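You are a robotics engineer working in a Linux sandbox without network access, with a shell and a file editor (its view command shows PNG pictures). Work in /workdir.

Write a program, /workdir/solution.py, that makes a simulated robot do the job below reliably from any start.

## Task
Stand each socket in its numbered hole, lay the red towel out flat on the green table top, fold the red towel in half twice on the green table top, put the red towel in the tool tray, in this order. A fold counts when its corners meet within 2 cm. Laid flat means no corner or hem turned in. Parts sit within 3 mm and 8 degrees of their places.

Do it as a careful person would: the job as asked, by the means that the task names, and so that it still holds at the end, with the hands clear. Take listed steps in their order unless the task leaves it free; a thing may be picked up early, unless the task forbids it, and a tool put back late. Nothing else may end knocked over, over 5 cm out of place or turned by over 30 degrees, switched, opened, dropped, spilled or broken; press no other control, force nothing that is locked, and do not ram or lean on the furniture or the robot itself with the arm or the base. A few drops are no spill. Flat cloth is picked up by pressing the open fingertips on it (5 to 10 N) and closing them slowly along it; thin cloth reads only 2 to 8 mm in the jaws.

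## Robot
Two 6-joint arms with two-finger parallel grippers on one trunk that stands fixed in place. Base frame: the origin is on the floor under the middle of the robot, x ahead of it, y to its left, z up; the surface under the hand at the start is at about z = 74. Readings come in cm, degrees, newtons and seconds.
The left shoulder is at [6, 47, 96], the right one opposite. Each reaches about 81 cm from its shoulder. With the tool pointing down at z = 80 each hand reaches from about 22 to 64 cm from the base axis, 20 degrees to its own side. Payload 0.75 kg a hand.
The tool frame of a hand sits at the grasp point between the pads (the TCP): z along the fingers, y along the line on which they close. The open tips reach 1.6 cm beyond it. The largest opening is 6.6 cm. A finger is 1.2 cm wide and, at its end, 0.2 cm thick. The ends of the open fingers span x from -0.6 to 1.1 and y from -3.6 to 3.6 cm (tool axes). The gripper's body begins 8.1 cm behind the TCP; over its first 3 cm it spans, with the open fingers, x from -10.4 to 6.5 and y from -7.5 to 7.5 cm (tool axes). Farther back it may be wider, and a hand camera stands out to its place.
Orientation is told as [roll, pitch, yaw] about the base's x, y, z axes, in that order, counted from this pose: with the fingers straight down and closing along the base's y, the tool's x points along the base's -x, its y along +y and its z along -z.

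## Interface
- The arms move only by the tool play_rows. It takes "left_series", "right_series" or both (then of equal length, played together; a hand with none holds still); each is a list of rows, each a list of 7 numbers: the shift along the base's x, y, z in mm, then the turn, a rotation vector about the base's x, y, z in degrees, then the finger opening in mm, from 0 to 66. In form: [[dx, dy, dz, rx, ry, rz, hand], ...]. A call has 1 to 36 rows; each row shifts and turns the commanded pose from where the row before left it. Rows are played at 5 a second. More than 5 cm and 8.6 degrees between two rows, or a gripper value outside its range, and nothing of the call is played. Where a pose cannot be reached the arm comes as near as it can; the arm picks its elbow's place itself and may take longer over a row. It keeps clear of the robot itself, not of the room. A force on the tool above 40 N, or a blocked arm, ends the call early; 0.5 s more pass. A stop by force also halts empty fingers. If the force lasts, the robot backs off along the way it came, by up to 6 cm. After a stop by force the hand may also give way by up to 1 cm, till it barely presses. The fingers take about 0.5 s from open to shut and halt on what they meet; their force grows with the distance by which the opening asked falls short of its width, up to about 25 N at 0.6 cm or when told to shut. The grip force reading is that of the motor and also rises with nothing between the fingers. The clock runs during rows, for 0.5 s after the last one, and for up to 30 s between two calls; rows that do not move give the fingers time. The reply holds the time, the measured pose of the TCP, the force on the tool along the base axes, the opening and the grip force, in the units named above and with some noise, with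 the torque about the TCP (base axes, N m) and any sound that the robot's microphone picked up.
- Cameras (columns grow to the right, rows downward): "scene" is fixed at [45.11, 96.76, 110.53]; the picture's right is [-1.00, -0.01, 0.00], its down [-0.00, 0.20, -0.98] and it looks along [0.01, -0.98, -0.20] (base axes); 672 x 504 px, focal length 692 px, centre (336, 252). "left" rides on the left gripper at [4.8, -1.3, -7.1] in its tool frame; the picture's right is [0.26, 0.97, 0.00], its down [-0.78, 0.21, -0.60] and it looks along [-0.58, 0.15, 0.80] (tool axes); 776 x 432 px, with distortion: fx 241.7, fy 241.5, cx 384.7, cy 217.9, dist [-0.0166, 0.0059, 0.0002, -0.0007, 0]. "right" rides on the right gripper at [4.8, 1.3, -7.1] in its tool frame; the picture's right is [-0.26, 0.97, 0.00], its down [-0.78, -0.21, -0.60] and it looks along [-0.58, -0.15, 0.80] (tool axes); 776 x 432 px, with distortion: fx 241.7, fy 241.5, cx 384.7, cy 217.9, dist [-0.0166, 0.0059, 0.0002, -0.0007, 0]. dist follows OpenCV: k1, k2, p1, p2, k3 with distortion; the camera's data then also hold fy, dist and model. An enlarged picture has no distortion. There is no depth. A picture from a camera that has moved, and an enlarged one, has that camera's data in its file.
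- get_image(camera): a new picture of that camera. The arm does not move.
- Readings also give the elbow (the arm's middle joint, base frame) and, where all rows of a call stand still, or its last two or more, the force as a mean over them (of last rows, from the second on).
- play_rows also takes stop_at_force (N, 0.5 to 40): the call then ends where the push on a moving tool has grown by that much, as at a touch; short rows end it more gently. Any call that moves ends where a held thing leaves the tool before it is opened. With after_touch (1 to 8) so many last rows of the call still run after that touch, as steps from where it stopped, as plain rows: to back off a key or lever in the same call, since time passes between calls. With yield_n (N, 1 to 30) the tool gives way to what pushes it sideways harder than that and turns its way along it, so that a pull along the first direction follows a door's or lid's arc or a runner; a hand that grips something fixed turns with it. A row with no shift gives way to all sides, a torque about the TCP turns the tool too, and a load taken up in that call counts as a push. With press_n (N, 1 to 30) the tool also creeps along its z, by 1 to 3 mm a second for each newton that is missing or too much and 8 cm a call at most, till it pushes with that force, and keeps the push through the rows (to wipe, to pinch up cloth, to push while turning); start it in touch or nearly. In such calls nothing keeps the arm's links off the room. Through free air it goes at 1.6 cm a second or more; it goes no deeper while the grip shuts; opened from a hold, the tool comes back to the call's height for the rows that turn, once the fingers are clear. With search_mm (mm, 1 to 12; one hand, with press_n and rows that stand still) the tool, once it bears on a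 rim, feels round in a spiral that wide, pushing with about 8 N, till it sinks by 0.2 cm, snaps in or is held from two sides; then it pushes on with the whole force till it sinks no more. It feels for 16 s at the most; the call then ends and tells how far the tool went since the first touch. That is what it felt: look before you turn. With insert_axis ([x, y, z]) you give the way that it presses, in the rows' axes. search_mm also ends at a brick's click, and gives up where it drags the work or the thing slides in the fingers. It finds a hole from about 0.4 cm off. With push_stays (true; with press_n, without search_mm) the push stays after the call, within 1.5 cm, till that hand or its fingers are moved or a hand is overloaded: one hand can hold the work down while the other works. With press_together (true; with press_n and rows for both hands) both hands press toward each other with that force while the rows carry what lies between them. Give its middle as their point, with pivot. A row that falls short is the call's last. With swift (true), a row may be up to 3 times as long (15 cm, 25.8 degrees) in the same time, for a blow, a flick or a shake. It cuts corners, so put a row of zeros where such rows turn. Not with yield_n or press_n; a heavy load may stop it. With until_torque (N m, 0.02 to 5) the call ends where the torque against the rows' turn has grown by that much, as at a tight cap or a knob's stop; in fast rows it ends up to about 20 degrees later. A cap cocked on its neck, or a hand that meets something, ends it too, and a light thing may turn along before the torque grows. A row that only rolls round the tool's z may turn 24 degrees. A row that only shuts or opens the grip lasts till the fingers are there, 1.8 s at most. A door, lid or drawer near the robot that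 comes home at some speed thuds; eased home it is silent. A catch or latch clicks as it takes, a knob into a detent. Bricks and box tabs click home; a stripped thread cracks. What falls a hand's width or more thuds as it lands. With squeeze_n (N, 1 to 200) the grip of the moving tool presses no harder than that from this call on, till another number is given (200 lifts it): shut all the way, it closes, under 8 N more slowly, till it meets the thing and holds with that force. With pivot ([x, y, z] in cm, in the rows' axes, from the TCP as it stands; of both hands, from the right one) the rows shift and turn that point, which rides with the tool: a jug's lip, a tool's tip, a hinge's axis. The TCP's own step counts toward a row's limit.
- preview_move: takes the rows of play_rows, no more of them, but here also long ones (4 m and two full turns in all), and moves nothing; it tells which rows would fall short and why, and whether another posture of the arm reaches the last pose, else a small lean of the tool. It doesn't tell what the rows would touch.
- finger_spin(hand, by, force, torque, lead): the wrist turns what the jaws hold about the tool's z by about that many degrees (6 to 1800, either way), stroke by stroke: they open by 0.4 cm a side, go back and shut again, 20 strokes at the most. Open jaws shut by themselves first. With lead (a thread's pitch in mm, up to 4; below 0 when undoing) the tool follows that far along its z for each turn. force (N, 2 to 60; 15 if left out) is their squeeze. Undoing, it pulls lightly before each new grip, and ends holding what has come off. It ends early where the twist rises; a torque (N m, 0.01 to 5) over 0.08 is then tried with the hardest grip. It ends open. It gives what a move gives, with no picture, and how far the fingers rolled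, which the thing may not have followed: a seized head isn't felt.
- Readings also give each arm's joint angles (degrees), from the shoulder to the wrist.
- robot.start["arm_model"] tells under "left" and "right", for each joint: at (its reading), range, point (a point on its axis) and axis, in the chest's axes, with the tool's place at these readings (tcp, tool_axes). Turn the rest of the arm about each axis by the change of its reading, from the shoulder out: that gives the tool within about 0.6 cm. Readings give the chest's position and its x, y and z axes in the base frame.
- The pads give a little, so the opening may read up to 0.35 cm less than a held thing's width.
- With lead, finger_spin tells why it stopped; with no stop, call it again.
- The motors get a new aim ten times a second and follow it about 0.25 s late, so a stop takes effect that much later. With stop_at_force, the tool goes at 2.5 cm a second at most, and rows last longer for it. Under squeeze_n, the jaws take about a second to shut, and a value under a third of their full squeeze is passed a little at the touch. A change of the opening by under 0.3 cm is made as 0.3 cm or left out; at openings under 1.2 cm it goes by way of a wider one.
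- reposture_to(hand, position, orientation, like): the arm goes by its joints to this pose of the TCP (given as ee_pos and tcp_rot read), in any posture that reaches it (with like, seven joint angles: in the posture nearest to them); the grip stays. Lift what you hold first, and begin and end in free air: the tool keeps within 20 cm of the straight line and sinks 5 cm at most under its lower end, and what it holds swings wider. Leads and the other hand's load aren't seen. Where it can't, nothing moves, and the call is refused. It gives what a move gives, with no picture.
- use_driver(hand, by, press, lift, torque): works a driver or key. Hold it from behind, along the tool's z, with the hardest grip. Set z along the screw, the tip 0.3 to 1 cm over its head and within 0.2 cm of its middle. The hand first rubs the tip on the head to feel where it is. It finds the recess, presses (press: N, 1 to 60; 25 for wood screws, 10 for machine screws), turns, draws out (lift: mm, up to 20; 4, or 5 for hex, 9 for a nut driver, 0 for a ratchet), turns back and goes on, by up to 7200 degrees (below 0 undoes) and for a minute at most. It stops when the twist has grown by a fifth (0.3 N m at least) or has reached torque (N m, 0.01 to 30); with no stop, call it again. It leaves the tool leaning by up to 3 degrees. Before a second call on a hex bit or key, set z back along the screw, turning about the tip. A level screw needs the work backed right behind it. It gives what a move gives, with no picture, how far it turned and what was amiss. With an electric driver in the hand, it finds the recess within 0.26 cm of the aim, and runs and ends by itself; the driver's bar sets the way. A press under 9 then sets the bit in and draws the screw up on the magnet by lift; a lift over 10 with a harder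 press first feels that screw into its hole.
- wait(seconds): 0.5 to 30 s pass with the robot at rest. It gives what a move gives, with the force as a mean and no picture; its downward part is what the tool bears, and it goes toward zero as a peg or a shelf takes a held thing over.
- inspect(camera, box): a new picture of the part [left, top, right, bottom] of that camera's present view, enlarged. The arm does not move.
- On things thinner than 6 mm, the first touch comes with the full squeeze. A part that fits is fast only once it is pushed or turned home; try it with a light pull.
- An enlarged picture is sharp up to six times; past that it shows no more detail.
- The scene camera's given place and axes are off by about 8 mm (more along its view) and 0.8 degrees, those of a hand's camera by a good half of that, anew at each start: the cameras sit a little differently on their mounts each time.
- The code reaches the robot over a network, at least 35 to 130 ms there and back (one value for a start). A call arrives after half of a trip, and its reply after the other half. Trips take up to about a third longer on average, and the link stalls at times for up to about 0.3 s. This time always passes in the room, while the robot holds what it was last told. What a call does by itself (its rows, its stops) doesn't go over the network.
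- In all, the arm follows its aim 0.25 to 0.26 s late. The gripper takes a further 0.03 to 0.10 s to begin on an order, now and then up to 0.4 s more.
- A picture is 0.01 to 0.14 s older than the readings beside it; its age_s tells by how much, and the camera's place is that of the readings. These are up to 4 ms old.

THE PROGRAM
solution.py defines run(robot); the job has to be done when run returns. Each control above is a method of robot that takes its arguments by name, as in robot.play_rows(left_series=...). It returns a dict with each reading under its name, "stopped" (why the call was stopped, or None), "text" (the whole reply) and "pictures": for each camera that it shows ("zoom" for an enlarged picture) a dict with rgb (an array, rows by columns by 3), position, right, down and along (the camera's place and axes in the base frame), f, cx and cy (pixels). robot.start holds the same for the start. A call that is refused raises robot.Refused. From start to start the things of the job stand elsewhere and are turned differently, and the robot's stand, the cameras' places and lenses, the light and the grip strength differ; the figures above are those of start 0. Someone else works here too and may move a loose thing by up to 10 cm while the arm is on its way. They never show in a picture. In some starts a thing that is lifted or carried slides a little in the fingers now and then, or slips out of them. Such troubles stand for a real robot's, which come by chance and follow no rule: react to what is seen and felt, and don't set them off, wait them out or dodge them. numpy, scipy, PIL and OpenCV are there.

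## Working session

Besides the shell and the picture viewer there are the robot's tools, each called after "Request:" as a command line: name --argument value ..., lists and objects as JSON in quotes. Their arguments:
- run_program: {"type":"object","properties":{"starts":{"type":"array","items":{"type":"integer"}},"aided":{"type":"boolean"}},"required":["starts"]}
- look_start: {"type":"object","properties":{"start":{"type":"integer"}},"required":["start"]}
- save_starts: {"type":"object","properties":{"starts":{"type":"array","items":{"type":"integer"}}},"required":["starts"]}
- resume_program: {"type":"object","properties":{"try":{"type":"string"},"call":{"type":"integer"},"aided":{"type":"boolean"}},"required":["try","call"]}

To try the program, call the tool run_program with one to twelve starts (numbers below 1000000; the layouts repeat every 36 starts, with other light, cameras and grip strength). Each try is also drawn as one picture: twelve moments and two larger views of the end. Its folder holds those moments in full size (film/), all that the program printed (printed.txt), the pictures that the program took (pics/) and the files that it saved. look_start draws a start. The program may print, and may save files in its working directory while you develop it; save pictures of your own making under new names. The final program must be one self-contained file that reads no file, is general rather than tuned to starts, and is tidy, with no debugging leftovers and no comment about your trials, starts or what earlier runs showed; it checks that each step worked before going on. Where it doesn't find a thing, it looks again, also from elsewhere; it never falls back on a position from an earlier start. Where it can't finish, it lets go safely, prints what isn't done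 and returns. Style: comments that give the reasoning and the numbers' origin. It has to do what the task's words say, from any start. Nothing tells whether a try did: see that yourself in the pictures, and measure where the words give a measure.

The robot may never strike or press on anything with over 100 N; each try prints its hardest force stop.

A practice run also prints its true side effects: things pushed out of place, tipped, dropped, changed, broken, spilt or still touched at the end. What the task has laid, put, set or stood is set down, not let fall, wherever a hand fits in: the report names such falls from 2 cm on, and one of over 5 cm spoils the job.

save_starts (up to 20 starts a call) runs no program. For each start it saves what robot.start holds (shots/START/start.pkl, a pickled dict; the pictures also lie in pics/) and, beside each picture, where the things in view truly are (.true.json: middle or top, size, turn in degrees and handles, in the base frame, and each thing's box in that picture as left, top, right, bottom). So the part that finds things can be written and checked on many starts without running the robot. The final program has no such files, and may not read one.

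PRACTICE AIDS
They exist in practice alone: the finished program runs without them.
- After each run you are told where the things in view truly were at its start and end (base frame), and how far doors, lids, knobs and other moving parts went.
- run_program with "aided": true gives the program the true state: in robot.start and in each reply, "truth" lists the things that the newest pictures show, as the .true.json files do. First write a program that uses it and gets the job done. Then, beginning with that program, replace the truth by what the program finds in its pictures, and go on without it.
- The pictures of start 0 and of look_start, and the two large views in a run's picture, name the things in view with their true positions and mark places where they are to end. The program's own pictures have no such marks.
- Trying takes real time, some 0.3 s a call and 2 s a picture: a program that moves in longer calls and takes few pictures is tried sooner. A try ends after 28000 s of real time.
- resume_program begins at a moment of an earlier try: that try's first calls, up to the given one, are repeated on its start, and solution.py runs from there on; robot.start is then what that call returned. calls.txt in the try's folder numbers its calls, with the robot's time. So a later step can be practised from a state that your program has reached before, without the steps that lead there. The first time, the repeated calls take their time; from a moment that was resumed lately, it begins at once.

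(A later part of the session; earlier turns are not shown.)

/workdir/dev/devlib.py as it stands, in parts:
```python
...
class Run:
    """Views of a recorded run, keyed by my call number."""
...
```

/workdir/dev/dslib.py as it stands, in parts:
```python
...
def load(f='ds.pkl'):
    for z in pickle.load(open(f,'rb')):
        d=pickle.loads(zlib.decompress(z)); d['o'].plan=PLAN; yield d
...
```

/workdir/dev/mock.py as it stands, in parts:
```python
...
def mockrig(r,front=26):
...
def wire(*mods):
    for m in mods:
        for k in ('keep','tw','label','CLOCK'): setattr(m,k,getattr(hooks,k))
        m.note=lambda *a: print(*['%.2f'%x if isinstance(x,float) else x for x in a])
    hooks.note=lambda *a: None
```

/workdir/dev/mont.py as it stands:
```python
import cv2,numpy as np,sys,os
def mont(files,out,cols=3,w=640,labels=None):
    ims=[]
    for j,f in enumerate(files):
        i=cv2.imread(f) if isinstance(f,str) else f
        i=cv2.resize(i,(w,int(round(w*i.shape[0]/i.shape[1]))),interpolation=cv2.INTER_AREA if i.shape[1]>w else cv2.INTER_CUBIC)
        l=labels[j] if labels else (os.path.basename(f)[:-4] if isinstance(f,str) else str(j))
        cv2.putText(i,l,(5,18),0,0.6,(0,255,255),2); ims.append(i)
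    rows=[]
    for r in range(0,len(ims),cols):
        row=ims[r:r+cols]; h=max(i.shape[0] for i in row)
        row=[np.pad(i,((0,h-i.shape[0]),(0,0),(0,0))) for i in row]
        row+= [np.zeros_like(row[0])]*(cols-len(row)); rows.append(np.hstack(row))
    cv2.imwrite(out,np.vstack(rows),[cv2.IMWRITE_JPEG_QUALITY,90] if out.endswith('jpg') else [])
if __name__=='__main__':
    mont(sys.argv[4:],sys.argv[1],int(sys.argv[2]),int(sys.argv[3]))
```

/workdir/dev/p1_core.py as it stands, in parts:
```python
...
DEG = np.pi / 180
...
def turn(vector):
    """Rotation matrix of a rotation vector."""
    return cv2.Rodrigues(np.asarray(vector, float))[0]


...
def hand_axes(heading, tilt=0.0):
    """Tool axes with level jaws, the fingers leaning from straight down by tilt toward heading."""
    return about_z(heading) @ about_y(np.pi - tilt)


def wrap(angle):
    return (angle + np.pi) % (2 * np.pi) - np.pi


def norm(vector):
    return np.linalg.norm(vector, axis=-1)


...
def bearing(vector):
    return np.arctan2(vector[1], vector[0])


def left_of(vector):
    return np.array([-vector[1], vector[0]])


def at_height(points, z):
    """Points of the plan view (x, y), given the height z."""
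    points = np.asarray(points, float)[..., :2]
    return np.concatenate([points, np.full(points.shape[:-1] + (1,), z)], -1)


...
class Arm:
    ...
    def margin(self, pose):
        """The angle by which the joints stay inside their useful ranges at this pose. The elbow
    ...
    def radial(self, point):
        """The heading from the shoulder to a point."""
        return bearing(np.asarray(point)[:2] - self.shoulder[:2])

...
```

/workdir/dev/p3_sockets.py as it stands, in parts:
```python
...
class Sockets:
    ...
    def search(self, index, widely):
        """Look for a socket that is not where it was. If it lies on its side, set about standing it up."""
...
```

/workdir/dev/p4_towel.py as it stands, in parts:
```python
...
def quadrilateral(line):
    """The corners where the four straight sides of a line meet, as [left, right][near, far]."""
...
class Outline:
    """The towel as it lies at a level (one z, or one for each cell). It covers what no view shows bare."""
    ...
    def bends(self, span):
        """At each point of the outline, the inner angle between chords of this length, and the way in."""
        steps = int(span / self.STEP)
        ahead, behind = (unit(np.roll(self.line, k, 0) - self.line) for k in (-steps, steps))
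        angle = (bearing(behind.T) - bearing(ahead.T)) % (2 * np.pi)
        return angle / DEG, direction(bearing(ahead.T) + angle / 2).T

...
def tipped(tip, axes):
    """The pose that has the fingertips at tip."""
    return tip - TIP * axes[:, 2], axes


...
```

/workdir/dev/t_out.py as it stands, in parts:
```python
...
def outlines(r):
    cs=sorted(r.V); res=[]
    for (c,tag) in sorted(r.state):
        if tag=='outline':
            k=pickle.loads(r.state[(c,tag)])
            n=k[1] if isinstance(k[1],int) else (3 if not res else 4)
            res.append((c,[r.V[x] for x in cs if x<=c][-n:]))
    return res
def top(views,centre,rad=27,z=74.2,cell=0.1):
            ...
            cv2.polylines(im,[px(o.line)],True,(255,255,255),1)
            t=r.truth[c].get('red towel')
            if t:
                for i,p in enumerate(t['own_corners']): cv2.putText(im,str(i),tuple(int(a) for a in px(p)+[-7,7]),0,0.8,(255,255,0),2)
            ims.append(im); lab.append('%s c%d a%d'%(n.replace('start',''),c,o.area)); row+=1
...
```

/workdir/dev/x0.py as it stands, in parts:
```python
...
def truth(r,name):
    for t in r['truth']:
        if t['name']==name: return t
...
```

View /workdir/v/a.jpg

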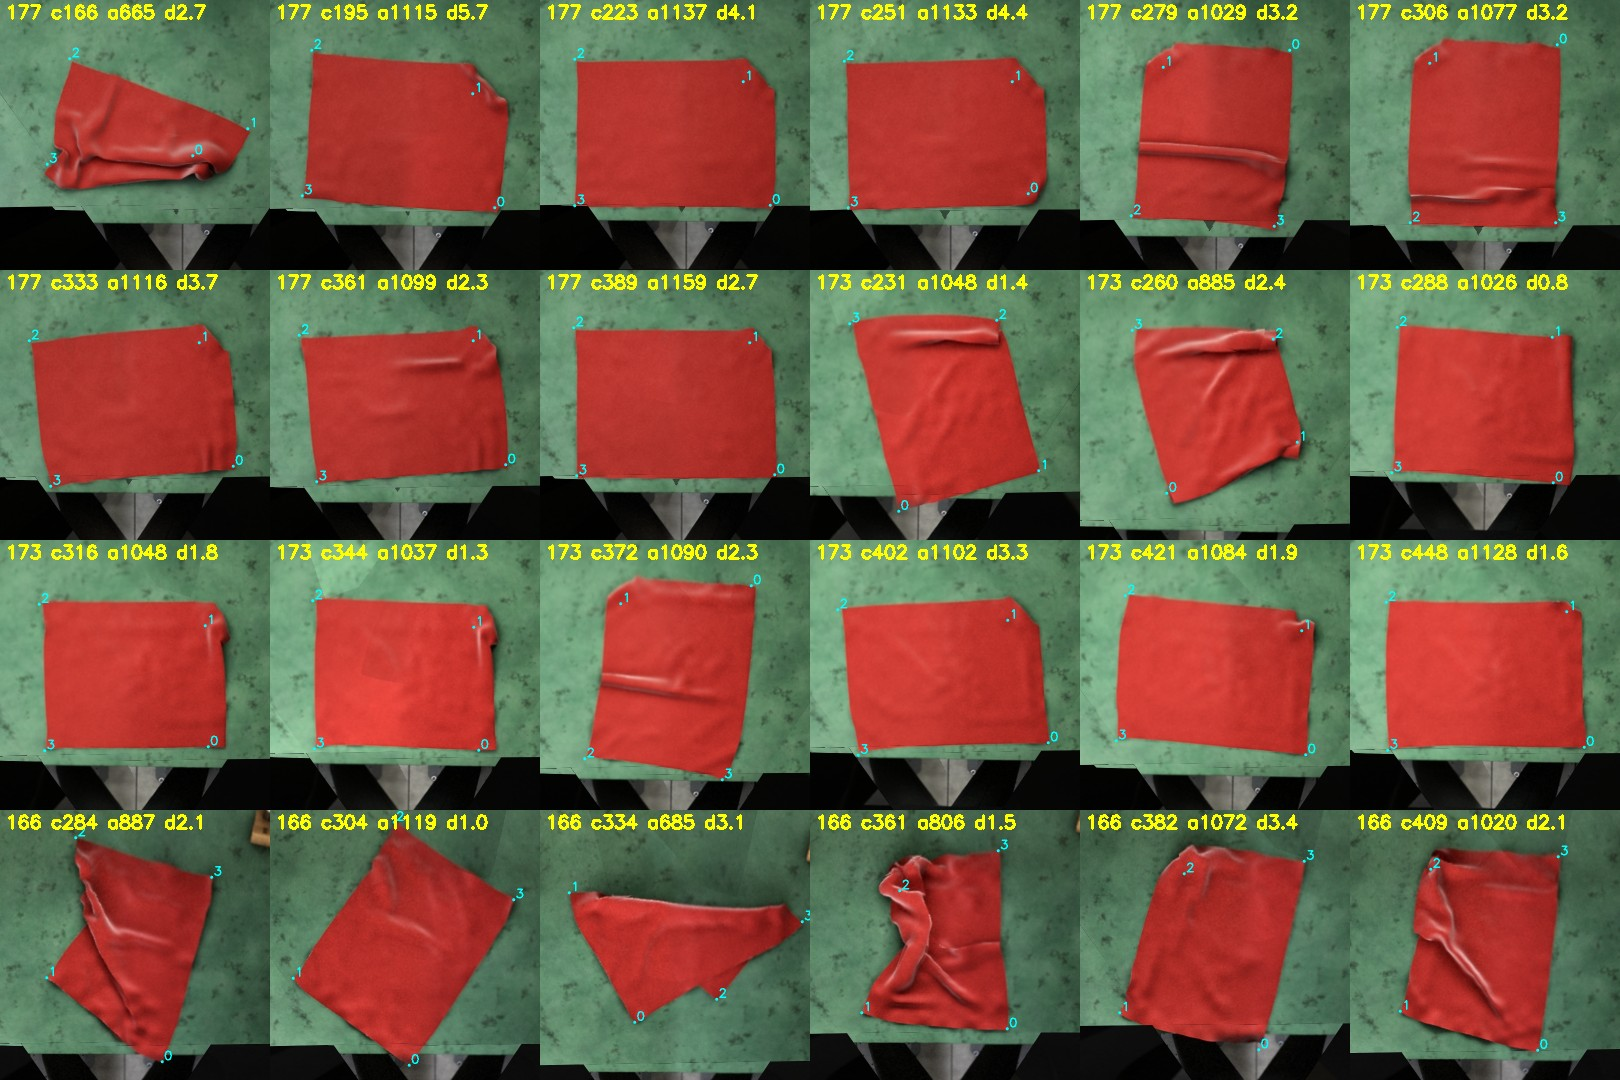

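```bash
cd /workdir/dev && awk -F'[c ]' '{n=$2+0} n>=166 && n<=196' ../runs/061_start177/notes.txt | cut -c1-210; echo; awk -F'[c ]' '{n=$2+0} n>=304 && n<=312' ../runs/061_start166/notes.txt | cut -c1-210; cat > t_cor.py <<'P'
# close-ups of own corner k at outlines: run:call:k ...
import sys
from t_out import *
ims=[];lab=[]; cols=int(sys.argv[1]); W=int(sys.argv[2]); R={}
for a in sys.argv[3:]:
    n,c,k=a.split(':'); r=R.setdefault(n,None) or Run(n.replace('_','_start')); R[n]=r
    c,views=next(x for x in outlines(r) if x[0]>=int(c)); o=Outline(views); t=np.array(r.truth[c]['red towel']['own_corners'])
    C=o.corners.reshape(4,2); d=norm(C[:,None]-o.line).min(-1); q=C[d.argmax()] if k=='w' else t[int(k),:2]
    k=norm(t[:,:2]-q).argmin()
    im,px=top(views,q,rad=7,cell=0.05); cv2.circle(im,tuple(int(a) for a in px(t[k])),3,(255,255,0),-1); cv2.polylines(im,[px(C[[0,1,3,2]])],True,(255,0,0),1)
    ims.append(im); lab.append('%s c%d k%d z%.1f d%.1f'%(n[4:],c,k,t[k,2],d.max()))
mont(ims,'/workdir/v/a.jpg',cols,W,lab)
P
for s in 165 167 168 169 172; do echo $s $(grep OUTLINE ../runs/061_start$s/notes.txt | awk '{print $1,$6,$(NF-1)}' | tr -d '[' | tr '\n' ';'); done
```

```text
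[c166 t224 w536] OUTLINE area 665 middle [42.41  9.04] [26.97 10.75] [36.44 39.38] 2.72 None
[c166 t224 w536] seen 78.20 [[38.2, -2.6, 74.1], [43.6, -13.6, 74.1], [57.6, 22.0, 74.1], [36.5, 26.5, 74.1]] 0.58
[c166 t224 w536] CHOSEN 3.52 [ 42.81 -13.84] 0.12 1 [56.84 21.49] -0.00 2 best 3.52 hem 2 [0. 0. 0. 0.]
[c175 t236 w583] pinch ('left', -63, 0, 0.22, 0.22, 30.9) ('right', 12, 0, 0.24, 0.19, 30.7) 6.00 [(0.22, 30.6)] [(0.24, 8.3)]
[c175 t236 w583] pinched 78.40 [[37.8, -0.5, 74.1], [43.1, -9.9, 74.1], [52.2, 19.1, 74.1], [36.1, 27.2, 74.1]] 0.52
[c175 t236 w583] spread True 18 -44 31
[c181 t246 w640] eased 28.66 40.93 0.22 0.19
[c181 t246 w640] taut 101.70 [[38.4, -14.9, 76.6], [43.7, -13.4, 94.9], [44.1, 15.8, 97.7], [41.1, 21.5, 79.9]] 0.21
[c182 t250 w656] hanging 102.90 [[17.9, -15.5, 78.0], [22.5, -13.7, 96.5], [22.5, 15.7, 98.9], [20.1, 21.2, 81.1]] 0.20
[c184 t257 w692] down 78.10 [[28.8, -16.2, 75.0], [51.0, -10.1, 74.3], [53.4, 16.2, 74.1], [30.0, 22.3, 74.1]] 0.86
[c186 t260 w706] pressed 77.30 [[28.4, -16.5, 75.0], [50.2, -9.7, 74.3], [52.8, 16.2, 74.1], [29.8, 22.3, 74.1]] 0.86
[c187 t262 w716] opened 76.20 [[28.5, -16.3, 75.1], [51.0, -11.3, 74.1], [58.8, 21.5, 74.1], [29.9, 22.2, 74.1]] 0.95
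[c188 t263 w721] left 75.90 [[28.2, -16.5, 75.0], [51.0, -12.1, 74.1], [59.7, 20.1, 74.4], [30.6, 22.0, 74.1]] 0.96
[c195 t271 w732] OUTLINE area 1115 middle [42.8   1.51] [29.13 29.17] [38.63 40.14] 5.66 None
[c195 t271 w732] seen 75.90 [[28.2, -16.5, 75.0], [51.0, -12.1, 74.1], [59.7, 20.1, 74.4], [30.6, 22.0, 74.1]] 0.96
[c195 t271 w732] CHOSEN 5.74 [ 27.44 -17.05] 0.08 0 [30.26 21.6 ] 0.21 3 best 5.74 hem 0 [0. 0. 1. 0.]

[c304 t456 w1274] OUTLINE area 1119 middle [46.92  5.43] [37.74 39.25] [29.44 28.87] 0.96 None
[c304 t456 w1274] seen 75.20 [[22.8, 4.5, 73.3], [40.2, 27.7, 74.6], [71.4, 7.5, 74.4], [55.9, -16.4, 75.1]] 0.97
[c304 t456 w1274] CHOSEN -7.83 [ 56.1  -16.56] 0.24 3 [40.02 27.49] 0.63 1 best 3.76 hem 3 [0. 0. 0. 0.]
165 c165 345 20.75;c185 628 11.92;c205 735 8.18;c235 1149 1.29;c263 1162 1.14;c290 1160 1.17;c318 1112 0.75;c345 1136 0.83;c374 562 2.51;c413 278 1.83;c430 297 -1.86;
167 c138 343 11.19;c158 651 5.02;c178 795 4.35;c206 1116 1.99;c225 1116 1.54;c252 1125 1.26;c280 1141 1.24;c309 1135 0.80;c338 544 2.12;c344 530 4.65;c365 564 1.91;c389 287 2.29;
168 c181 331 2.32;c202 411 6.13;c232 605 10.53;c262 1008 1.76;c289 1142 0.78;c318 559 2.38;c343 267 2.86;c349 273 0.59;c373 238 4.56;c400 345 18.39;c429 389 7.66;
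169 c157 323 3.08;c175 392 4.91;c181 384 4.28;c201 544 5.19;c230 933 5.11;c257 1103 1.49;c285 1146 0.98;c312 1159 1.36;c332 1156 1.10;c359 1115 1.01;c386 1122 0.67;c415 561 2.64;c454 277 1.54;c471 296 -2.48;
172 c186 331 4.84;c207 293 2.21;c235 447 3.24;c264 442 3.65;c294 437 1.43;c315 496 1.74;c343 796 1.90;c371 1120 1.21;c399 1117 1.28;c427 1133 0.52;c456 560 2.19;c496 276 2.89;c502 285 1.58;
```

```bash
cd /workdir/dev && python3 t_cor.py 7 230 061_165:235:w 061_165:263:w 061_165:290:w 061_165:345:w 061_167:206:w 061_167:225:w 061_167:252:w 061_167:280:w 061_167:309:w 061_168:289:1 061_168:289:0 061_169:257:w 061_169:285:w 061_169:312:w 061_169:332:w 061_169:359:w 061_172:371:w 061_172:399:w 061_172:427:1 061_172:427:0 061_176:220:w; for s in 167:309:340 168:289:345 172:427:457; do IFS=: read a b c <<< $s; awk -F'[c ]' -v b=$b -v c=$c '{n=$2+0} n>=b && n<=c' ../runs/061_start$a/notes.txt | grep -E "seen|pinch|up |hanging|down|left" | cut -c1-170 | head -8; echo; done
```

```text
[c309 t469 w1195] seen 74.90 [[29.9, -14.0, 74.1], [59.2, -15.6, 74.1], [61.9, 22.3, 74.2], [32.8, 24.9, 74.1]] 0.98
[c324 t500 w1263] pinch ('left', -93, 0, 0.54, 0.23, 24.8) ('right', 86, 0, 0.26, 0.26, 24.8) 7.00 [(0.23, 24.8)] [(0.26, 24.8)]
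[c324 t500 w1263] pinched 76.40 [[32.2, -13.9, 74.1], [57.5, -15.5, 74.1], [59.9, 23.3, 74.3], [37.6, 25.1, 74.1]] 0.86
[c325 t504 w1277] up 92.60 [[44.6, -14.7, 77.7], [45.0, -15.0, 77.9], [46.5, 23.9, 77.9], [45.9, 24.3, 80.1]] 0.11
[c326 t508 w1298] hanging 90.80 [[21.7, -34.8, 76.1], [22.2, -35.1, 76.2], [21.1, 3.7, 75.9], [20.6, 4.3, 77.8]] 0.10
[c328 t513 w1322] down 79.60 [[31.2, -33.8, 77.0], [31.6, -34.7, 76.4], [31.5, 3.1, 74.1], [34.3, 4.1, 74.2]] 0.43
[c331 t518 w1334] left 77.30 [[31.7, -33.7, 77.0], [32.1, -34.6, 76.7], [31.4, 3.1, 74.1], [34.1, 4.1, 74.1]] 0.49
[c338 t525 w1345] seen 77.30 [[31.7, -33.7, 77.0], [32.1, -34.6, 76.7], [31.4, 3.1, 74.1], [34.1, 4.1, 74.1]] 0.49

[c289 t435 w1116] seen 75.30 [[28.6, -17.4, 75.3], [57.3, -19.4, 74.7], [59.1, 19.4, 74.1], [29.4, 20.9, 74.1]] 0.99
[c304 t466 w1183] pinch ('left', -92, 0, 0.24, 0.24, 32.6) ('right', 87, 0, 0.38, 0.24, 32.7) 7.00 [(0.24, 32.6)] [(0.24, 32.7)]
[c304 t466 w1183] pinched 76.80 [[31.0, -17.9, 75.1], [55.6, -19.2, 74.7], [57.4, 19.8, 74.1], [32.1, 21.0, 74.1]] 0.89
[c305 t469 w1199] up 92.70 [[42.2, -18.1, 78.1], [43.8, -18.6, 78.1], [44.9, 20.2, 78.0], [44.7, 20.3, 78.0]] 0.13
[c306 t473 w1220] hanging 91.20 [[19.9, -34.0, 76.7], [21.7, -34.6, 76.7], [22.0, 4.3, 75.1], [21.6, 4.4, 75.0]] 0.13
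[c308 t479 w1252] down 79.80 [[33.1, -31.4, 77.8], [33.5, -33.3, 76.4], [34.2, 5.0, 74.1], [33.8, 5.1, 74.2]] 0.44
[c311 t484 w1269] left 78.00 [[33.3, -30.8, 77.5], [33.5, -33.1, 76.7], [34.1, 4.8, 74.1], [33.6, 4.9, 74.3]] 0.49
[c318 t491 w1282] seen 78.00 [[33.3, -30.8, 77.5], [33.5, -33.1, 76.7], [34.1, 4.8, 74.1], [33.6, 4.9, 74.3]] 0.49

[c427 t684 w1851] seen 74.80 [[59.7, -17.9, 74.1], [30.5, -17.6, 74.1], [29.4, 21.1, 74.7], [58.7, 21.0, 74.6]] 0.98
[c442 t716 w1908] pinch ('left', -90, 0, 0.54, 0.25, 20.1) ('right', 89, 0, 0.37, 0.25, 20.9) 7.00 [(0.25, 20.1)] [(0.25, 20.9)]
[c442 t716 w1908] pinched 76.60 [[58.0, -18.1, 74.1], [33.1, -17.8, 74.1], [31.9, 21.3, 74.7], [57.1, 21.0, 74.6]] 0.87
[c443 t719 w1927] up 92.80 [[45.9, -18.1, 78.1], [44.9, -17.3, 78.3], [43.4, 21.2, 78.1], [46.4, 20.7, 78.4]] 0.13
[c444 t723 w1944] hanging 90.60 [[22.6, -37.0, 76.0], [21.9, -36.1, 76.1], [20.6, 2.4, 75.6], [23.6, 1.9, 75.9]] 0.14
[c446 t730 w1969] down 80.00 [[37.5, -35.7, 76.1], [37.3, -34.7, 77.1], [38.5, 3.4, 74.8], [39.2, 3.1, 74.1]] 0.42
[c449 t734 w1983] left 78.10 [[37.5, -35.4, 76.4], [37.3, -34.2, 77.1], [38.2, 3.2, 74.9], [38.9, 3.0, 74.1]] 0.49
[c456 t741 w1993] seen 78.10 [[37.5, -35.4, 76.4], [37.3, -34.2, 77.1], [38.2, 3.2, 74.9], [38.9, 3.0, 74.1]] 0.49
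```

View /workdir/v/a.jpg

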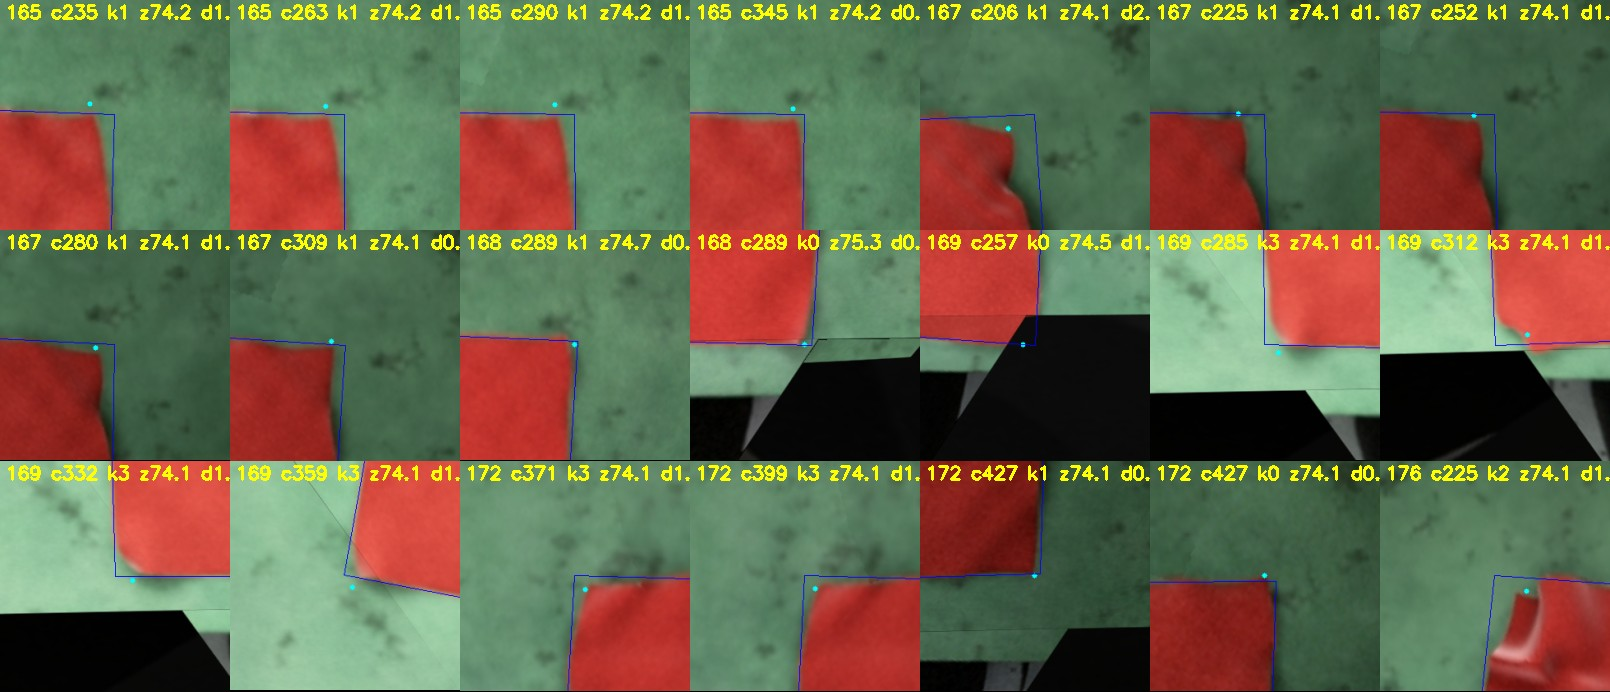

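```bash
cd /workdir/dev && python3 - <<'P'
import re,glob,numpy as np,ast
rows=[]
for p in sorted(sum([glob.glob('/workdir/runs/%s_*'%r) for r in ('036','042','050','056','061')],[])):
    L=open(p+'/notes.txt').read().split('\n')
    for a,b in zip(L,L[1:]):
        m=re.search(r'OUTLINE area (\d+) middle \[.*?\] \[(.*?)\] \[(.*?)\] ([\d.]+)',a); n=re.search(r'seen [\d.]+ (\[\[.*\]\]) ([\d.]+)',b)
        if m and n and int(m[1])>1095:
            c=np.array(ast.literal_eval(n[1])); d=48.6-min(np.linalg.norm(c[0,:2]-c[2,:2]),np.linalg.norm(c[1,:2]-c[3,:2]))
            rows.append((float(m[4]),d,int(m[1]),float(n[2])))
R=np.array(rows)
for lo,hi in ((0,.6),(.6,.88),(.88,1.0),(1.0,1.1),(1.1,1.2),(1.2,1.3),(1.3,1.45),(1.45,1.7),(1.7,2.1)):
    s=R[(R[:,0]>=lo)&(R[:,0]<hi)&(R[:,2]>1120)]; print(lo,hi,len(s),np.sort(s[:,1]).round(1))
P
sed -n '/^class Arm/,/^class Rig/p' p1_core.py | sed -n '/def pose/,$p' | head -120; sed -n '/    def play/,/    def look/p' p1_core.py; cat mock.py | head -40
```

```text
0 0.6 41 [-0.3 -0.3 -0.2 -0.2 -0.2 -0.1 -0.1 -0.1 -0.1 -0.1 -0.  -0.   0.   0.
  0.1  0.1  0.1  0.2  0.2  0.2  0.2  0.3  0.3  0.3  0.3  0.4  0.4  0.4
  0.4  0.5  0.5  0.6  0.6  0.7  0.8  0.8  0.9  0.9  1.   1.1  1.7]
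0.6 0.88 43 [-0.2 -0.1 -0.1 -0.1 -0.   0.1  0.1  0.1  0.2  0.2  0.3  0.3  0.3  0.3
  0.4  0.4  0.4  0.4  0.4  0.5  0.5  0.6  0.6  0.6  0.6  0.6  0.6  0.7
  0.7  0.7  0.7  0.7  0.8  0.8  0.8  0.9  1.   1.   1.   1.1  1.2  1.2
  1.4]
0.88 1.0 8 [0.6 0.7 0.7 0.9 1.1 1.1 1.3 1.6]
1.0 1.1 5 [0.5 0.7 1.4 2.6 3. ]
1.1 1.2 7 [0.3 0.4 0.6 0.6 1.1 1.2 1.9]
1.2 1.3 4 [0.7 0.9 1.2 1.3]
1.3 1.45 3 [2.1 2.7 3.3]
1.45 1.7 7 [2.2 2.2 3.3 3.4 3.5 3.7 3.7]
1.7 2.1 8 [2.4 2.7 2.7 2.8 3.1 3.2 4.1 4.2]
    def pose(self):
        return self.forward(self.read + self.errors[:6])

    def tip(self):
        place, axes = self.pose()
        return place + TIP * axes[:, 2]

    def camera(self, read, errors=None):
        errors = self.errors if errors is None else errors
        place, axes = self.forward(read + errors[:6])
        shift, mount = self.given_mount
        return place + axes @ (shift + errors[6:9]), axes @ turn(errors[9:]) @ mount

    def radial(self, point):
        """The heading from the shoulder to a point."""
        return bearing(np.asarray(point)[:2] - self.shoulder[:2])

    def within_band(self, lead, joints):
        out = norm(self.forward(joints)[0][:2] - self.shoulder[:2])
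        return np.clip(lead, -DEAD_BAND - LIFT_BAND * out, DEAD_BAND)

    def take(self, reply, aim=None):
        """Note a reply's readings. aim: the last row's joint angles and their lead."""
        name = self.name
        axes = Rotation.from_euler("xyz", reply[name + "_tcp_rot"], degrees=True).as_matrix()
        coarse = np.array(reply[name + "_joint angles"])[MOVING_JOINTS] * DEG * self.signs
        fine = self.inverse((np.array(reply[name + "_ee_pos"]), axes @ hand_axes(0)), coarse)
        # The pose is read more finely than the joints, but fixes them badly near a singularity.
        read = fine if np.abs(fine - coarse).max() < 0.4 * DEG else coarse
        joints, lead = aim or (self.read, self.lead)
        # A joint that has followed its aim is at the edge of its band, wherever it came to rest.
        followed = (read - self.read) * np.sign(lead) > 0.15 * DEG
        lead = np.where(followed & (np.abs(lead) >= DEAD_BAND), lead, joints + lead - read)
        if "commanded pose is now the measured one" in (reply.get("stopped") or ""):
            lead = np.zeros(6)
        self.lead, self.read = self.within_band(lead, read), read
        self.opening, self.squeeze = reply[name + "_opening"], reply[name + "_gripper_force"]
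        self.force = np.array(reply[name + "_wrist_force"])  # dev

    def rows(self, poses):
        """Rows that lead through these poses, each joint's aim led across its dead band."""
        path = [self.read]
        for pose in poses:
            path.append(self.inverse(pose, path[-1] + self.errors[:6]) - self.errors[:6])
        # A joint is worth leading across its band only where it has a tenth of a degree to go.
        moving = np.ptp(path, axis=0) > 0.1 * DEG
        lead, rows = self.lead, []
        before = self.forward(self.read + lead)
        for joints, goal in zip(path, path[1:]):
            lead = self.within_band(lead + 20 * moving * (goal - joints), goal)
            after = self.forward(goal + lead)
            rows.append((np.r_[10 * (after[0] - before[0]), turn_of(after[1] @ before[1].T) / DEG], (goal, lead)))
            before = after
        return rows

    def steered(self, point, target, axes):
        """The pose near axes that takes a point of the hand (in the tool's axes) to target with
        the elbow still. In a short way down the elbow hardly turns, so its dead band would show in
        full as a side step; the wrist, with half the band and half the lever, stands in for it."""
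        joints = self.read + self.errors[:6]

        def pose(steps):
            return self.forward(joints + np.insert(steps, 2, 0))

        def misfit(steps):
            place, turned = pose(steps)
            return np.r_[(place + turned @ point - target) / 0.01, turn_of(turned @ axes.T) / DEG]

        return pose(optimize.least_squares(misfit, np.zeros(5)).x)

    def dipped(self, pose, depth):
        """The pose that lies depth lower by a turn of the shoulder alone."""
        return self.forward(self.inverse(pose) + [0, depth / norm(pose[0][:2] - self.shoulder[:2]), 0, 0, 0, 0])

    def by_joints(self, goal):
        """Waypoints to a pose on which every joint turns evenly, so that the wrist is never straight."""
        start = self.pose()
        poses = map(self.forward, np.linspace(self.inverse(start), self.inverse(goal), 5)[1:])
        return [(at_height(place, max(place[2], min(start[0][2], goal[0][2]))), axes) for place, axes in poses]


class Rig:
    def play(self, rows, openings, **options):
        """Play rows ({arm: [(step, aim), ...]}) with an opening for each; True if none stopped."""
        count = len(next(iter(rows.values())))
        for first in range(0, count, 36):
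            part = slice(first, first + 36)
            series = {arm.name + "_series": [[*map(float, step), 10 * float(opening)] for
                                             (step, _), opening in zip(rows[arm][part], openings[arm][part])]
                      for arm in rows}
            reply = self.robot.play_rows(**series, **options)
            for arm in self.arms:
                arm.take(reply, rows[arm][part][-1][1] if arm in rows else None)
            for arm in rows:
                arm.asked = openings[arm][part][-1]
            if reply["stopped"]:
                return False
        return True

    def move(self, paths, speed=16.0, openings=None, rest=0, **options):
        """Move arms together along their waypoints ({arm: [pose, ...]}, equally many), at up to
        speed (cm/s), easing in and out; then stand for rest rows."""
        paths = {arm: [arm.pose()] + list(path) for arm, path in paths.items()}
        # Legs are timed by the slower hand; 30 degrees a second stays inside a row's limit.
        legs = np.max([[max(norm(b[0] - a[0]) / speed, norm(turn_of(b[1] @ a[1].T)) / (30 * DEG))
                        for a, b in zip(path, path[1:])] for path in paths.values()], axis=0)
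        marks = np.r_[0, np.cumsum(legs + 1e-6)]
        count = int(np.ceil(marks[-1] * 5))
        pace = np.ones(1) if count <= 1 else np.r_[0.5, np.ones(count - 1), 0.35]
        where = np.interp(np.cumsum(pace) / pace.sum() * marks[-1], marks, np.arange(len(marks)))
        where = np.r_[where, np.full(rest, where[-1])]
        legs = np.minimum(where.astype(int), len(marks) - 2)
        rows = {arm: arm.rows([between(path[i], path[i + 1], w - i) for i, w in zip(legs, where)])
                for arm, path in paths.items()}
        rows = within_row_limits(rows)
        count = len(next(iter(rows.values())))
        openings = {arm: [(openings or {}).get(arm, arm.asked)] * count for arm in paths}
        return self.play(rows, openings, **options)

    def go(self, arm, *path, opening=None, **options):
        return self.move({arm: path}, openings=None if opening is None else {arm: opening}, **options)

    def settle(self, goals, within=0.15, tries=3):
        """Correct what friction left of the last move, until each TCP is at its goal."""
        for _ in range(tries):
            off = {arm: [goal] for arm, goal in goals.items() if norm(arm.pose()[0] - goal[0]) > within}
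            if not off:
                return True
            self.move(off, speed=5)
        return all(norm(arm.pose()[0] - goal[0]) <= 2 * within for arm, goal in goals.items())

    def jaws(self, openings, **options):
        """Stand still and take the jaws through these openings ({arm: [cm, ...]})."""
        rows = {arm: [(np.zeros(6), None)] * len(steps) for arm, steps in openings.items()}
        return self.play(rows, openings, **options)

    def unwind(self, arm, pose):
        """If an arm's wrist has flipped over, go to a pose in the usual posture."""
        if abs(arm.read[3]) > 120 * DEG or arm.read[4] < 0:
            joints = arm.inverse(pose) - arm.errors[:6]
            place, axes = arm.forward(joints)
            reply = self.robot.reposture_to(
                hand=arm.name, position=place.tolist(), like=np.insert(joints * arm.signs / DEG, 2, 0).tolist(),
                orientation=Rotation.from_matrix(axes @ hand_axes(0).T).as_euler("xyz", degrees=True).tolist())
            for each in self.arms:
                each.take(reply)

    def look(self, arm):
from t_out import *
import p4_towel, hooks, sys
np.set_printoptions(precision=1,suppress=True,linewidth=200)
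class Rob:
    last={'left_gripper_force':0,'right_gripper_force':0}
    def get_image(s,**k): pass
def mockrig(r,front=26):
    rig=r.rig; rig.front=front; rig.wall=-63.6; rig.robot=Rob(); rig.n=0
    def play(rows,openings,**o):
        for arm in rows:
            aim=rows[arm][-1][1]
            for st,a in rows[arm]:
                assert norm(st[:3])<=50 and norm(st[3:])<=8.6,(arm.name,st)
                if a is not None:
                    m=arm.margin(arm.forward(a[0]+arm.errors[:6]))
                    if m<-3*DEG: print('   margin',arm.name,m/DEG,arm.forward(a[0])[0]); break
            if aim is not None: arm.read,arm.lead=aim
            arm.asked=openings[arm][-1]; arm.opening=max(arm.asked,0.25)
        rig.n+=len(rows[arm])/5+0.6
        g=rig.hand_gap(rig.left.pose(),rig.right.pose())
        if g<2: print('   gap',g)
        return True
    rig.play=play; rig.look=lambda arm: None
    return rig
def wire(*mods):
    for m in mods:
        for k in ('keep','tw','label','CLOCK'): setattr(m,k,getattr(hooks,k))
        m.note=lambda *a: print(*['%.2f'%x if isinstance(x,float) else x for x in a])
    hooks.note=lambda *a: None
```

```bash
cd /workdir/dev && cat > t_blunt.py <<'P'
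from t_out import *
import re,ast
rows=[]
for p in sorted(sum([glob.glob('/workdir/runs/%s_*'%r) for r in ('036','042','050','056','061')],[])):
    S=pickle.load(open(p+'/state.pkl','rb')); L=open(p+'/notes.txt').read().split('\n')
    for a,b in zip(L,L[1:]):
        m=re.search(r'\[c(\d+).*OUTLINE area (\d+) middle',a); n=re.search(r'seen [\d.]+ (\[\[.*\]\]) ([\d.]+)',b)
        if m and n and int(m[2])>1105 and (int(m[1]),'outline') in S:
            o=Outline.__new__(Outline); o.line=pickle.loads(S[(int(m[1]),'outline')])[0]; C=quadrilateral(o.line).reshape(4,2); c=np.array(ast.literal_eval(n[1]))
            D=norm(C[:,None]-o.line); d=48.6-min(norm(c[0,:2]-c[2,:2]),norm(c[1,:2]-c[3,:2]))
            f=[max(o.bends(s)[0][D[k]<4].min() for k in range(4)) if D.min(1).max()<3.9 else 180 for s in (1.5,2.0,3.0)]
            rows.append((D.min(1).max(),d,*f,os.path.basename(p)[9:]+':'+m[1]))
for r in sorted(rows):
    if 0.85<r[0]<2.0 or (r[0]<0.85 and (r[1]>1.15 or r[3]>115)): print('%.2f short %.1f  %3.0f %3.0f %3.0f %s'%r)
print(np.percentile([r[2:5] for r in rows if r[0]<0.85],[50,90,97],axis=0))
P
python3 t_blunt.py
cat > x13.py <<'P'
from mock import *
wire(p4_towel); r=Run('055_start138'); rig=mockrig(r,26)
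def lean(arm,place,u,roll):
    best=[]
    for side in (-1,1):
        for tilt in (0,15,30):
            h=arm.radial(place)+wrap(bearing(u)+side*np.pi/2-arm.radial(place))
            ax=turn(roll*DEG*at_height(left_of(u),0))@hand_axes(h,tilt*DEG)
            y=ax[:,1]*np.sign(ax[:2,1]@u)
            best.append((int(arm.margin(tipped(at_height(place,74)-3.3*y,ax))/DEG),int(h/DEG),tilt))
    return max(best)
for arm in rig.arms:
  for name,pl,sx in (('near',(31,17),1),('near31',(36,17),1),('far',(56,17),-1),('far',(62,17),-1)):
    place=np.array([pl[0],pl[1]*arm.side])
    for ang in (25,45):
        u=np.array([sx*np.sin(ang*DEG),-arm.side*np.cos(ang*DEG)])
        print(arm.name,name,place,ang,[lean(arm,place,u,ro) for ro in (0,10,20,30)])
P
python3 x13.py; grep -n "def hand_axes" -A8 p1_core.py; grep -n "def hand_points" -A16 p*.py | head -24; grep -n "def hand_gap" -A10 p1_core.py
```

```text
0.48 short 0.3  122 119 113 130:326
0.48 short 0.2  124 117 107 125:290
0.49 short 0.0  127 119 107 164:404
0.54 short 1.7  110 105  99 152:397
0.61 short 1.2  109 106 103 152:424
0.65 short 2.0  105 101  97 141:311
0.68 short 1.2  113 102  99 155:209
0.68 short 1.2  104 101  98 122:268
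0.69 short 1.4  111 110 109 152:370
0.72 short 1.8  113 113 109 144:266
0.73 short 0.5  126 119 107 164:432
0.75 short 1.2  107 106 109 165:318
0.78 short 0.7  113 115 118 144:238
0.79 short 0.1  114 116 111 147:289
0.84 short 1.6  115 107 102 134:264
0.85 short 0.6  106 100  98 163:274
0.86 short 0.8  112 111 108 142:271
0.86 short -0.1  117 110 103 155:237
0.86 short 2.1  118 105 101 162:515
0.86 short 0.1  116 116 113 144:321
0.87 short 0.5  107 103  98 174:237
0.89 short 1.3  107 103  98 163:331
0.91 short 0.7  113 109 104 129:277
0.91 short 1.1  112 107  97 163:303
0.92 short 1.3  104 100  97 133:322
0.93 short 1.8  103 102  96 141:255
0.93 short 1.1  106 104 103 145:338
0.93 short 0.7  106 105 104 160:296
0.95 short 0.6  112 113 113 129:525
0.96 short 1.8  133 124 110 166:304
0.98 short 0.9  127 118 112 169:285
0.99 short 1.6  122 115 100 162:486
1.01 short 0.8  119 120 113 169:359
1.04 short 0.7  119 111 105 128:272
1.07 short 2.6  110 107 103 146:317
1.07 short 1.4  108 104 100 124:306
1.09 short 3.0  118 111 105 146:363
1.09 short 0.5  111 123 126 150:305
1.10 short 0.6  113 116 117 154:235
1.10 short 1.1  139 134 121 169:332
1.10 short 0.4  115 106 103 128:300
1.11 short 1.9  121 125 129 153:210
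1.12 short 1.3  115 123 121 147:261
1.12 short 1.2  106 102  98 130:243
1.14 short 0.6  116 112 110 165:263
1.15 short 1.7  108 107 103 147:204
1.17 short 0.3  111 113 110 165:290
1.20 short 1.3  117 110 105 150:276
1.21 short 1.6  120 123 118 172:371
1.23 short 4.4  127 128 121 146:260
1.24 short 0.7  138 129 118 167:280
1.26 short 0.9  116 107 106 167:252
1.28 short 2.3  126 125 117 172:399
1.29 short 1.2  124 118 108 165:235
1.30 short 1.0  122 118 114 157:548
1.30 short 0.5  103 103 107 145:358
1.36 short 2.1  119 125 130 169:312
1.37 short 3.3  129 128 129 158:427
1.42 short 2.7  123 125 118 121:411
1.52 short 2.2  125 118 120 121:439
1.53 short 3.7  130 131 133 158:483
1.54 short 1.6  108 107 107 167:225
1.58 short 3.4  130 129 132 158:455
1.60 short 2.2  123 123 124 164:348
1.61 short 3.3  142 140 134 173:448
1.64 short 3.5  137 132 136 158:324
1.66 short 3.7  137 136 136 146:391
1.68 short 2.6  122 124 125 154:207
1.72 short 4.1  112 110 110 121:280
1.75 short 3.1  138 130 135 158:352
1.75 short 2.4  120 130 127 176:225
1.77 short 2.7  133 129 131 121:308
1.78 short 2.4  137 133 133 121:336
1.80 short 3.2  129 127 130 158:538
1.81 short 4.2  135 129 131 158:408
1.82 short 2.8  123 128 130 158:511
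1.91 short 3.5  129 127 133 121:356
1.92 short 4.1  146 142 139 120:374
1.93 short 2.7  142 139 136 120:402
1.94 short 4.1  132 128 126 164:320
1.95 short 5.1  136 133 127 142:298
1.99 short 2.4  112 109 107 167:206
[[108.3588513  104.88178876 100.10235824]
 [117.36782465 113.27721369 107.13981927]
 [123.05463327 117.67012657 111.57818388]]
left near [31 17] 25 [(27, -155, 30), (34, -155, 15), (32, 25, 15), (27, 25, 15)]
left near [31 17] 45 [(34, 44, 30), (35, 44, 15), (32, 44, 0), (25, 44, 0)]
left near31 [36 17] 25 [(32, -155, 15), (33, 24, 0), (29, 24, 15), (23, 24, 30)]
left near31 [36 17] 45 [(31, 44, 30), (33, 44, 0), (27, 44, 0), (20, 44, 15)]
left far [56 17] 25 [(17, -25, 15), (17, -25, 15), (15, -25, 15), (19, -25, 30)]
left far [56 17] 45 [(14, -45, 15), (17, -45, 15), (18, -45, 15), (18, -45, 15)]
left far [62 17] 25 [(9, -25, 30), (11, -25, 30), (13, -25, 30), (11, -25, 30)]
left far [62 17] 45 [(11, -45, 30), (9, -45, 30), (7, -45, 15), (8, -45, 15)]
right near [ 31 -17] 25 [(32, 154, 30), (34, 154, 15), (33, -24, 15), (27, -24, 15)]
right near [ 31 -17] 45 [(31, -44, 30), (35, -44, 15), (32, 135, 15), (26, 135, 15)]
right near31 [ 36 -17] 25 [(31, 155, 15), (33, 155, 0), (29, -24, 15), (23, -24, 30)]
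right near31 [ 36 -17] 45 [(32, 135, 30), (33, 135, 0), (27, 135, 0), (21, 135, 0)]
right far [ 56 -17] 25 [(17, 25, 15), (17, 25, 15), (16, 25, 15), (20, 25, 30)]
right far [ 56 -17] 45 [(15, 45, 15), (17, 45, 15), (18, 45, 15), (18, 45, 15)]
right far [ 62 -17] 25 [(7, 25, 30), (10, 25, 30), (14, 25, 30), (12, 25, 30)]
right far [ 62 -17] 45 [(11, 45, 30), (7, 45, 30), (7, 45, 15), (8, 45, 15)]
45:def hand_axes(heading, tilt=0.0):
46-    """Tool axes with level jaws, the fingers leaning from straight down by tilt toward heading."""
47-    return about_z(heading) @ about_y(np.pi - tilt)
48-
49-
50-def wrap(angle):
51-    return (angle + np.pi) % (2 * np.pi) - np.pi
52-
53-
p1_core.py:104:def hand_points(pose, opening):
p1_core.py-105-    """Points that mark out the hand, on lines from its two fingertips (which come first) to its corners."""
p1_core.py-106-    tips = np.array([[0, side * opening / 2, TIP] for side in (-1, 1)] * 10)
p1_core.py-107-    return pose[0] + np.linspace(tips, HAND_CORNERS, 6).reshape(-1, 3) @ pose[1].T
p1_core.py-108-
p1_core.py-109-
p1_core.py-110-class Arm:
p1_core.py-111-    """Kinematics of one arm. Its joint readings are off by constant angles, and its camera sits
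p1_core.py-112-    a little off its given place; calibrate() finds both, and all poses here are true ones."""
p1_core.py-113-
p1_core.py-114-    def __init__(self, name, start):
p1_core.py-115-        model = start["arm_model"][name]
p1_core.py-116-        self.name = name
p1_core.py-117-        self.side = 1 if name == "left" else -1
p1_core.py-118-        self.shoulder = np.array(model["point"][1]) + start["chest position"]
p1_core.py-119-        self.range = np.array(model["range"])[MOVING_JOINTS] * DEG
p1_core.py-120-        # The left arm counts its three rolling joints the other way round.
270:    def hand_gap(left, right):
271-        a, b = (place + HAND_BALLS @ axes.T for place, axes in (left, right))
272-        return norm(a[:, None] - b).min() - 8
273-
274-    def way(self, start, goal, height):
275-        """Waypoints that rise to height, cross over, keeping off the wall, and come down."""
276-        ends = [(at_height(place, max(place[2], height)), axes) for place, axes in (start, goal)]
277-        across = [between(*ends, share) for share in np.linspace(0, 1, 7)]
278-        across[1:-1] = [(place + [0, max(0, 1.5 - self.wall_gap((place, axes))), 0], axes) for place, axes in across[1:-1]]
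279-        return across + [goal]
280-
```

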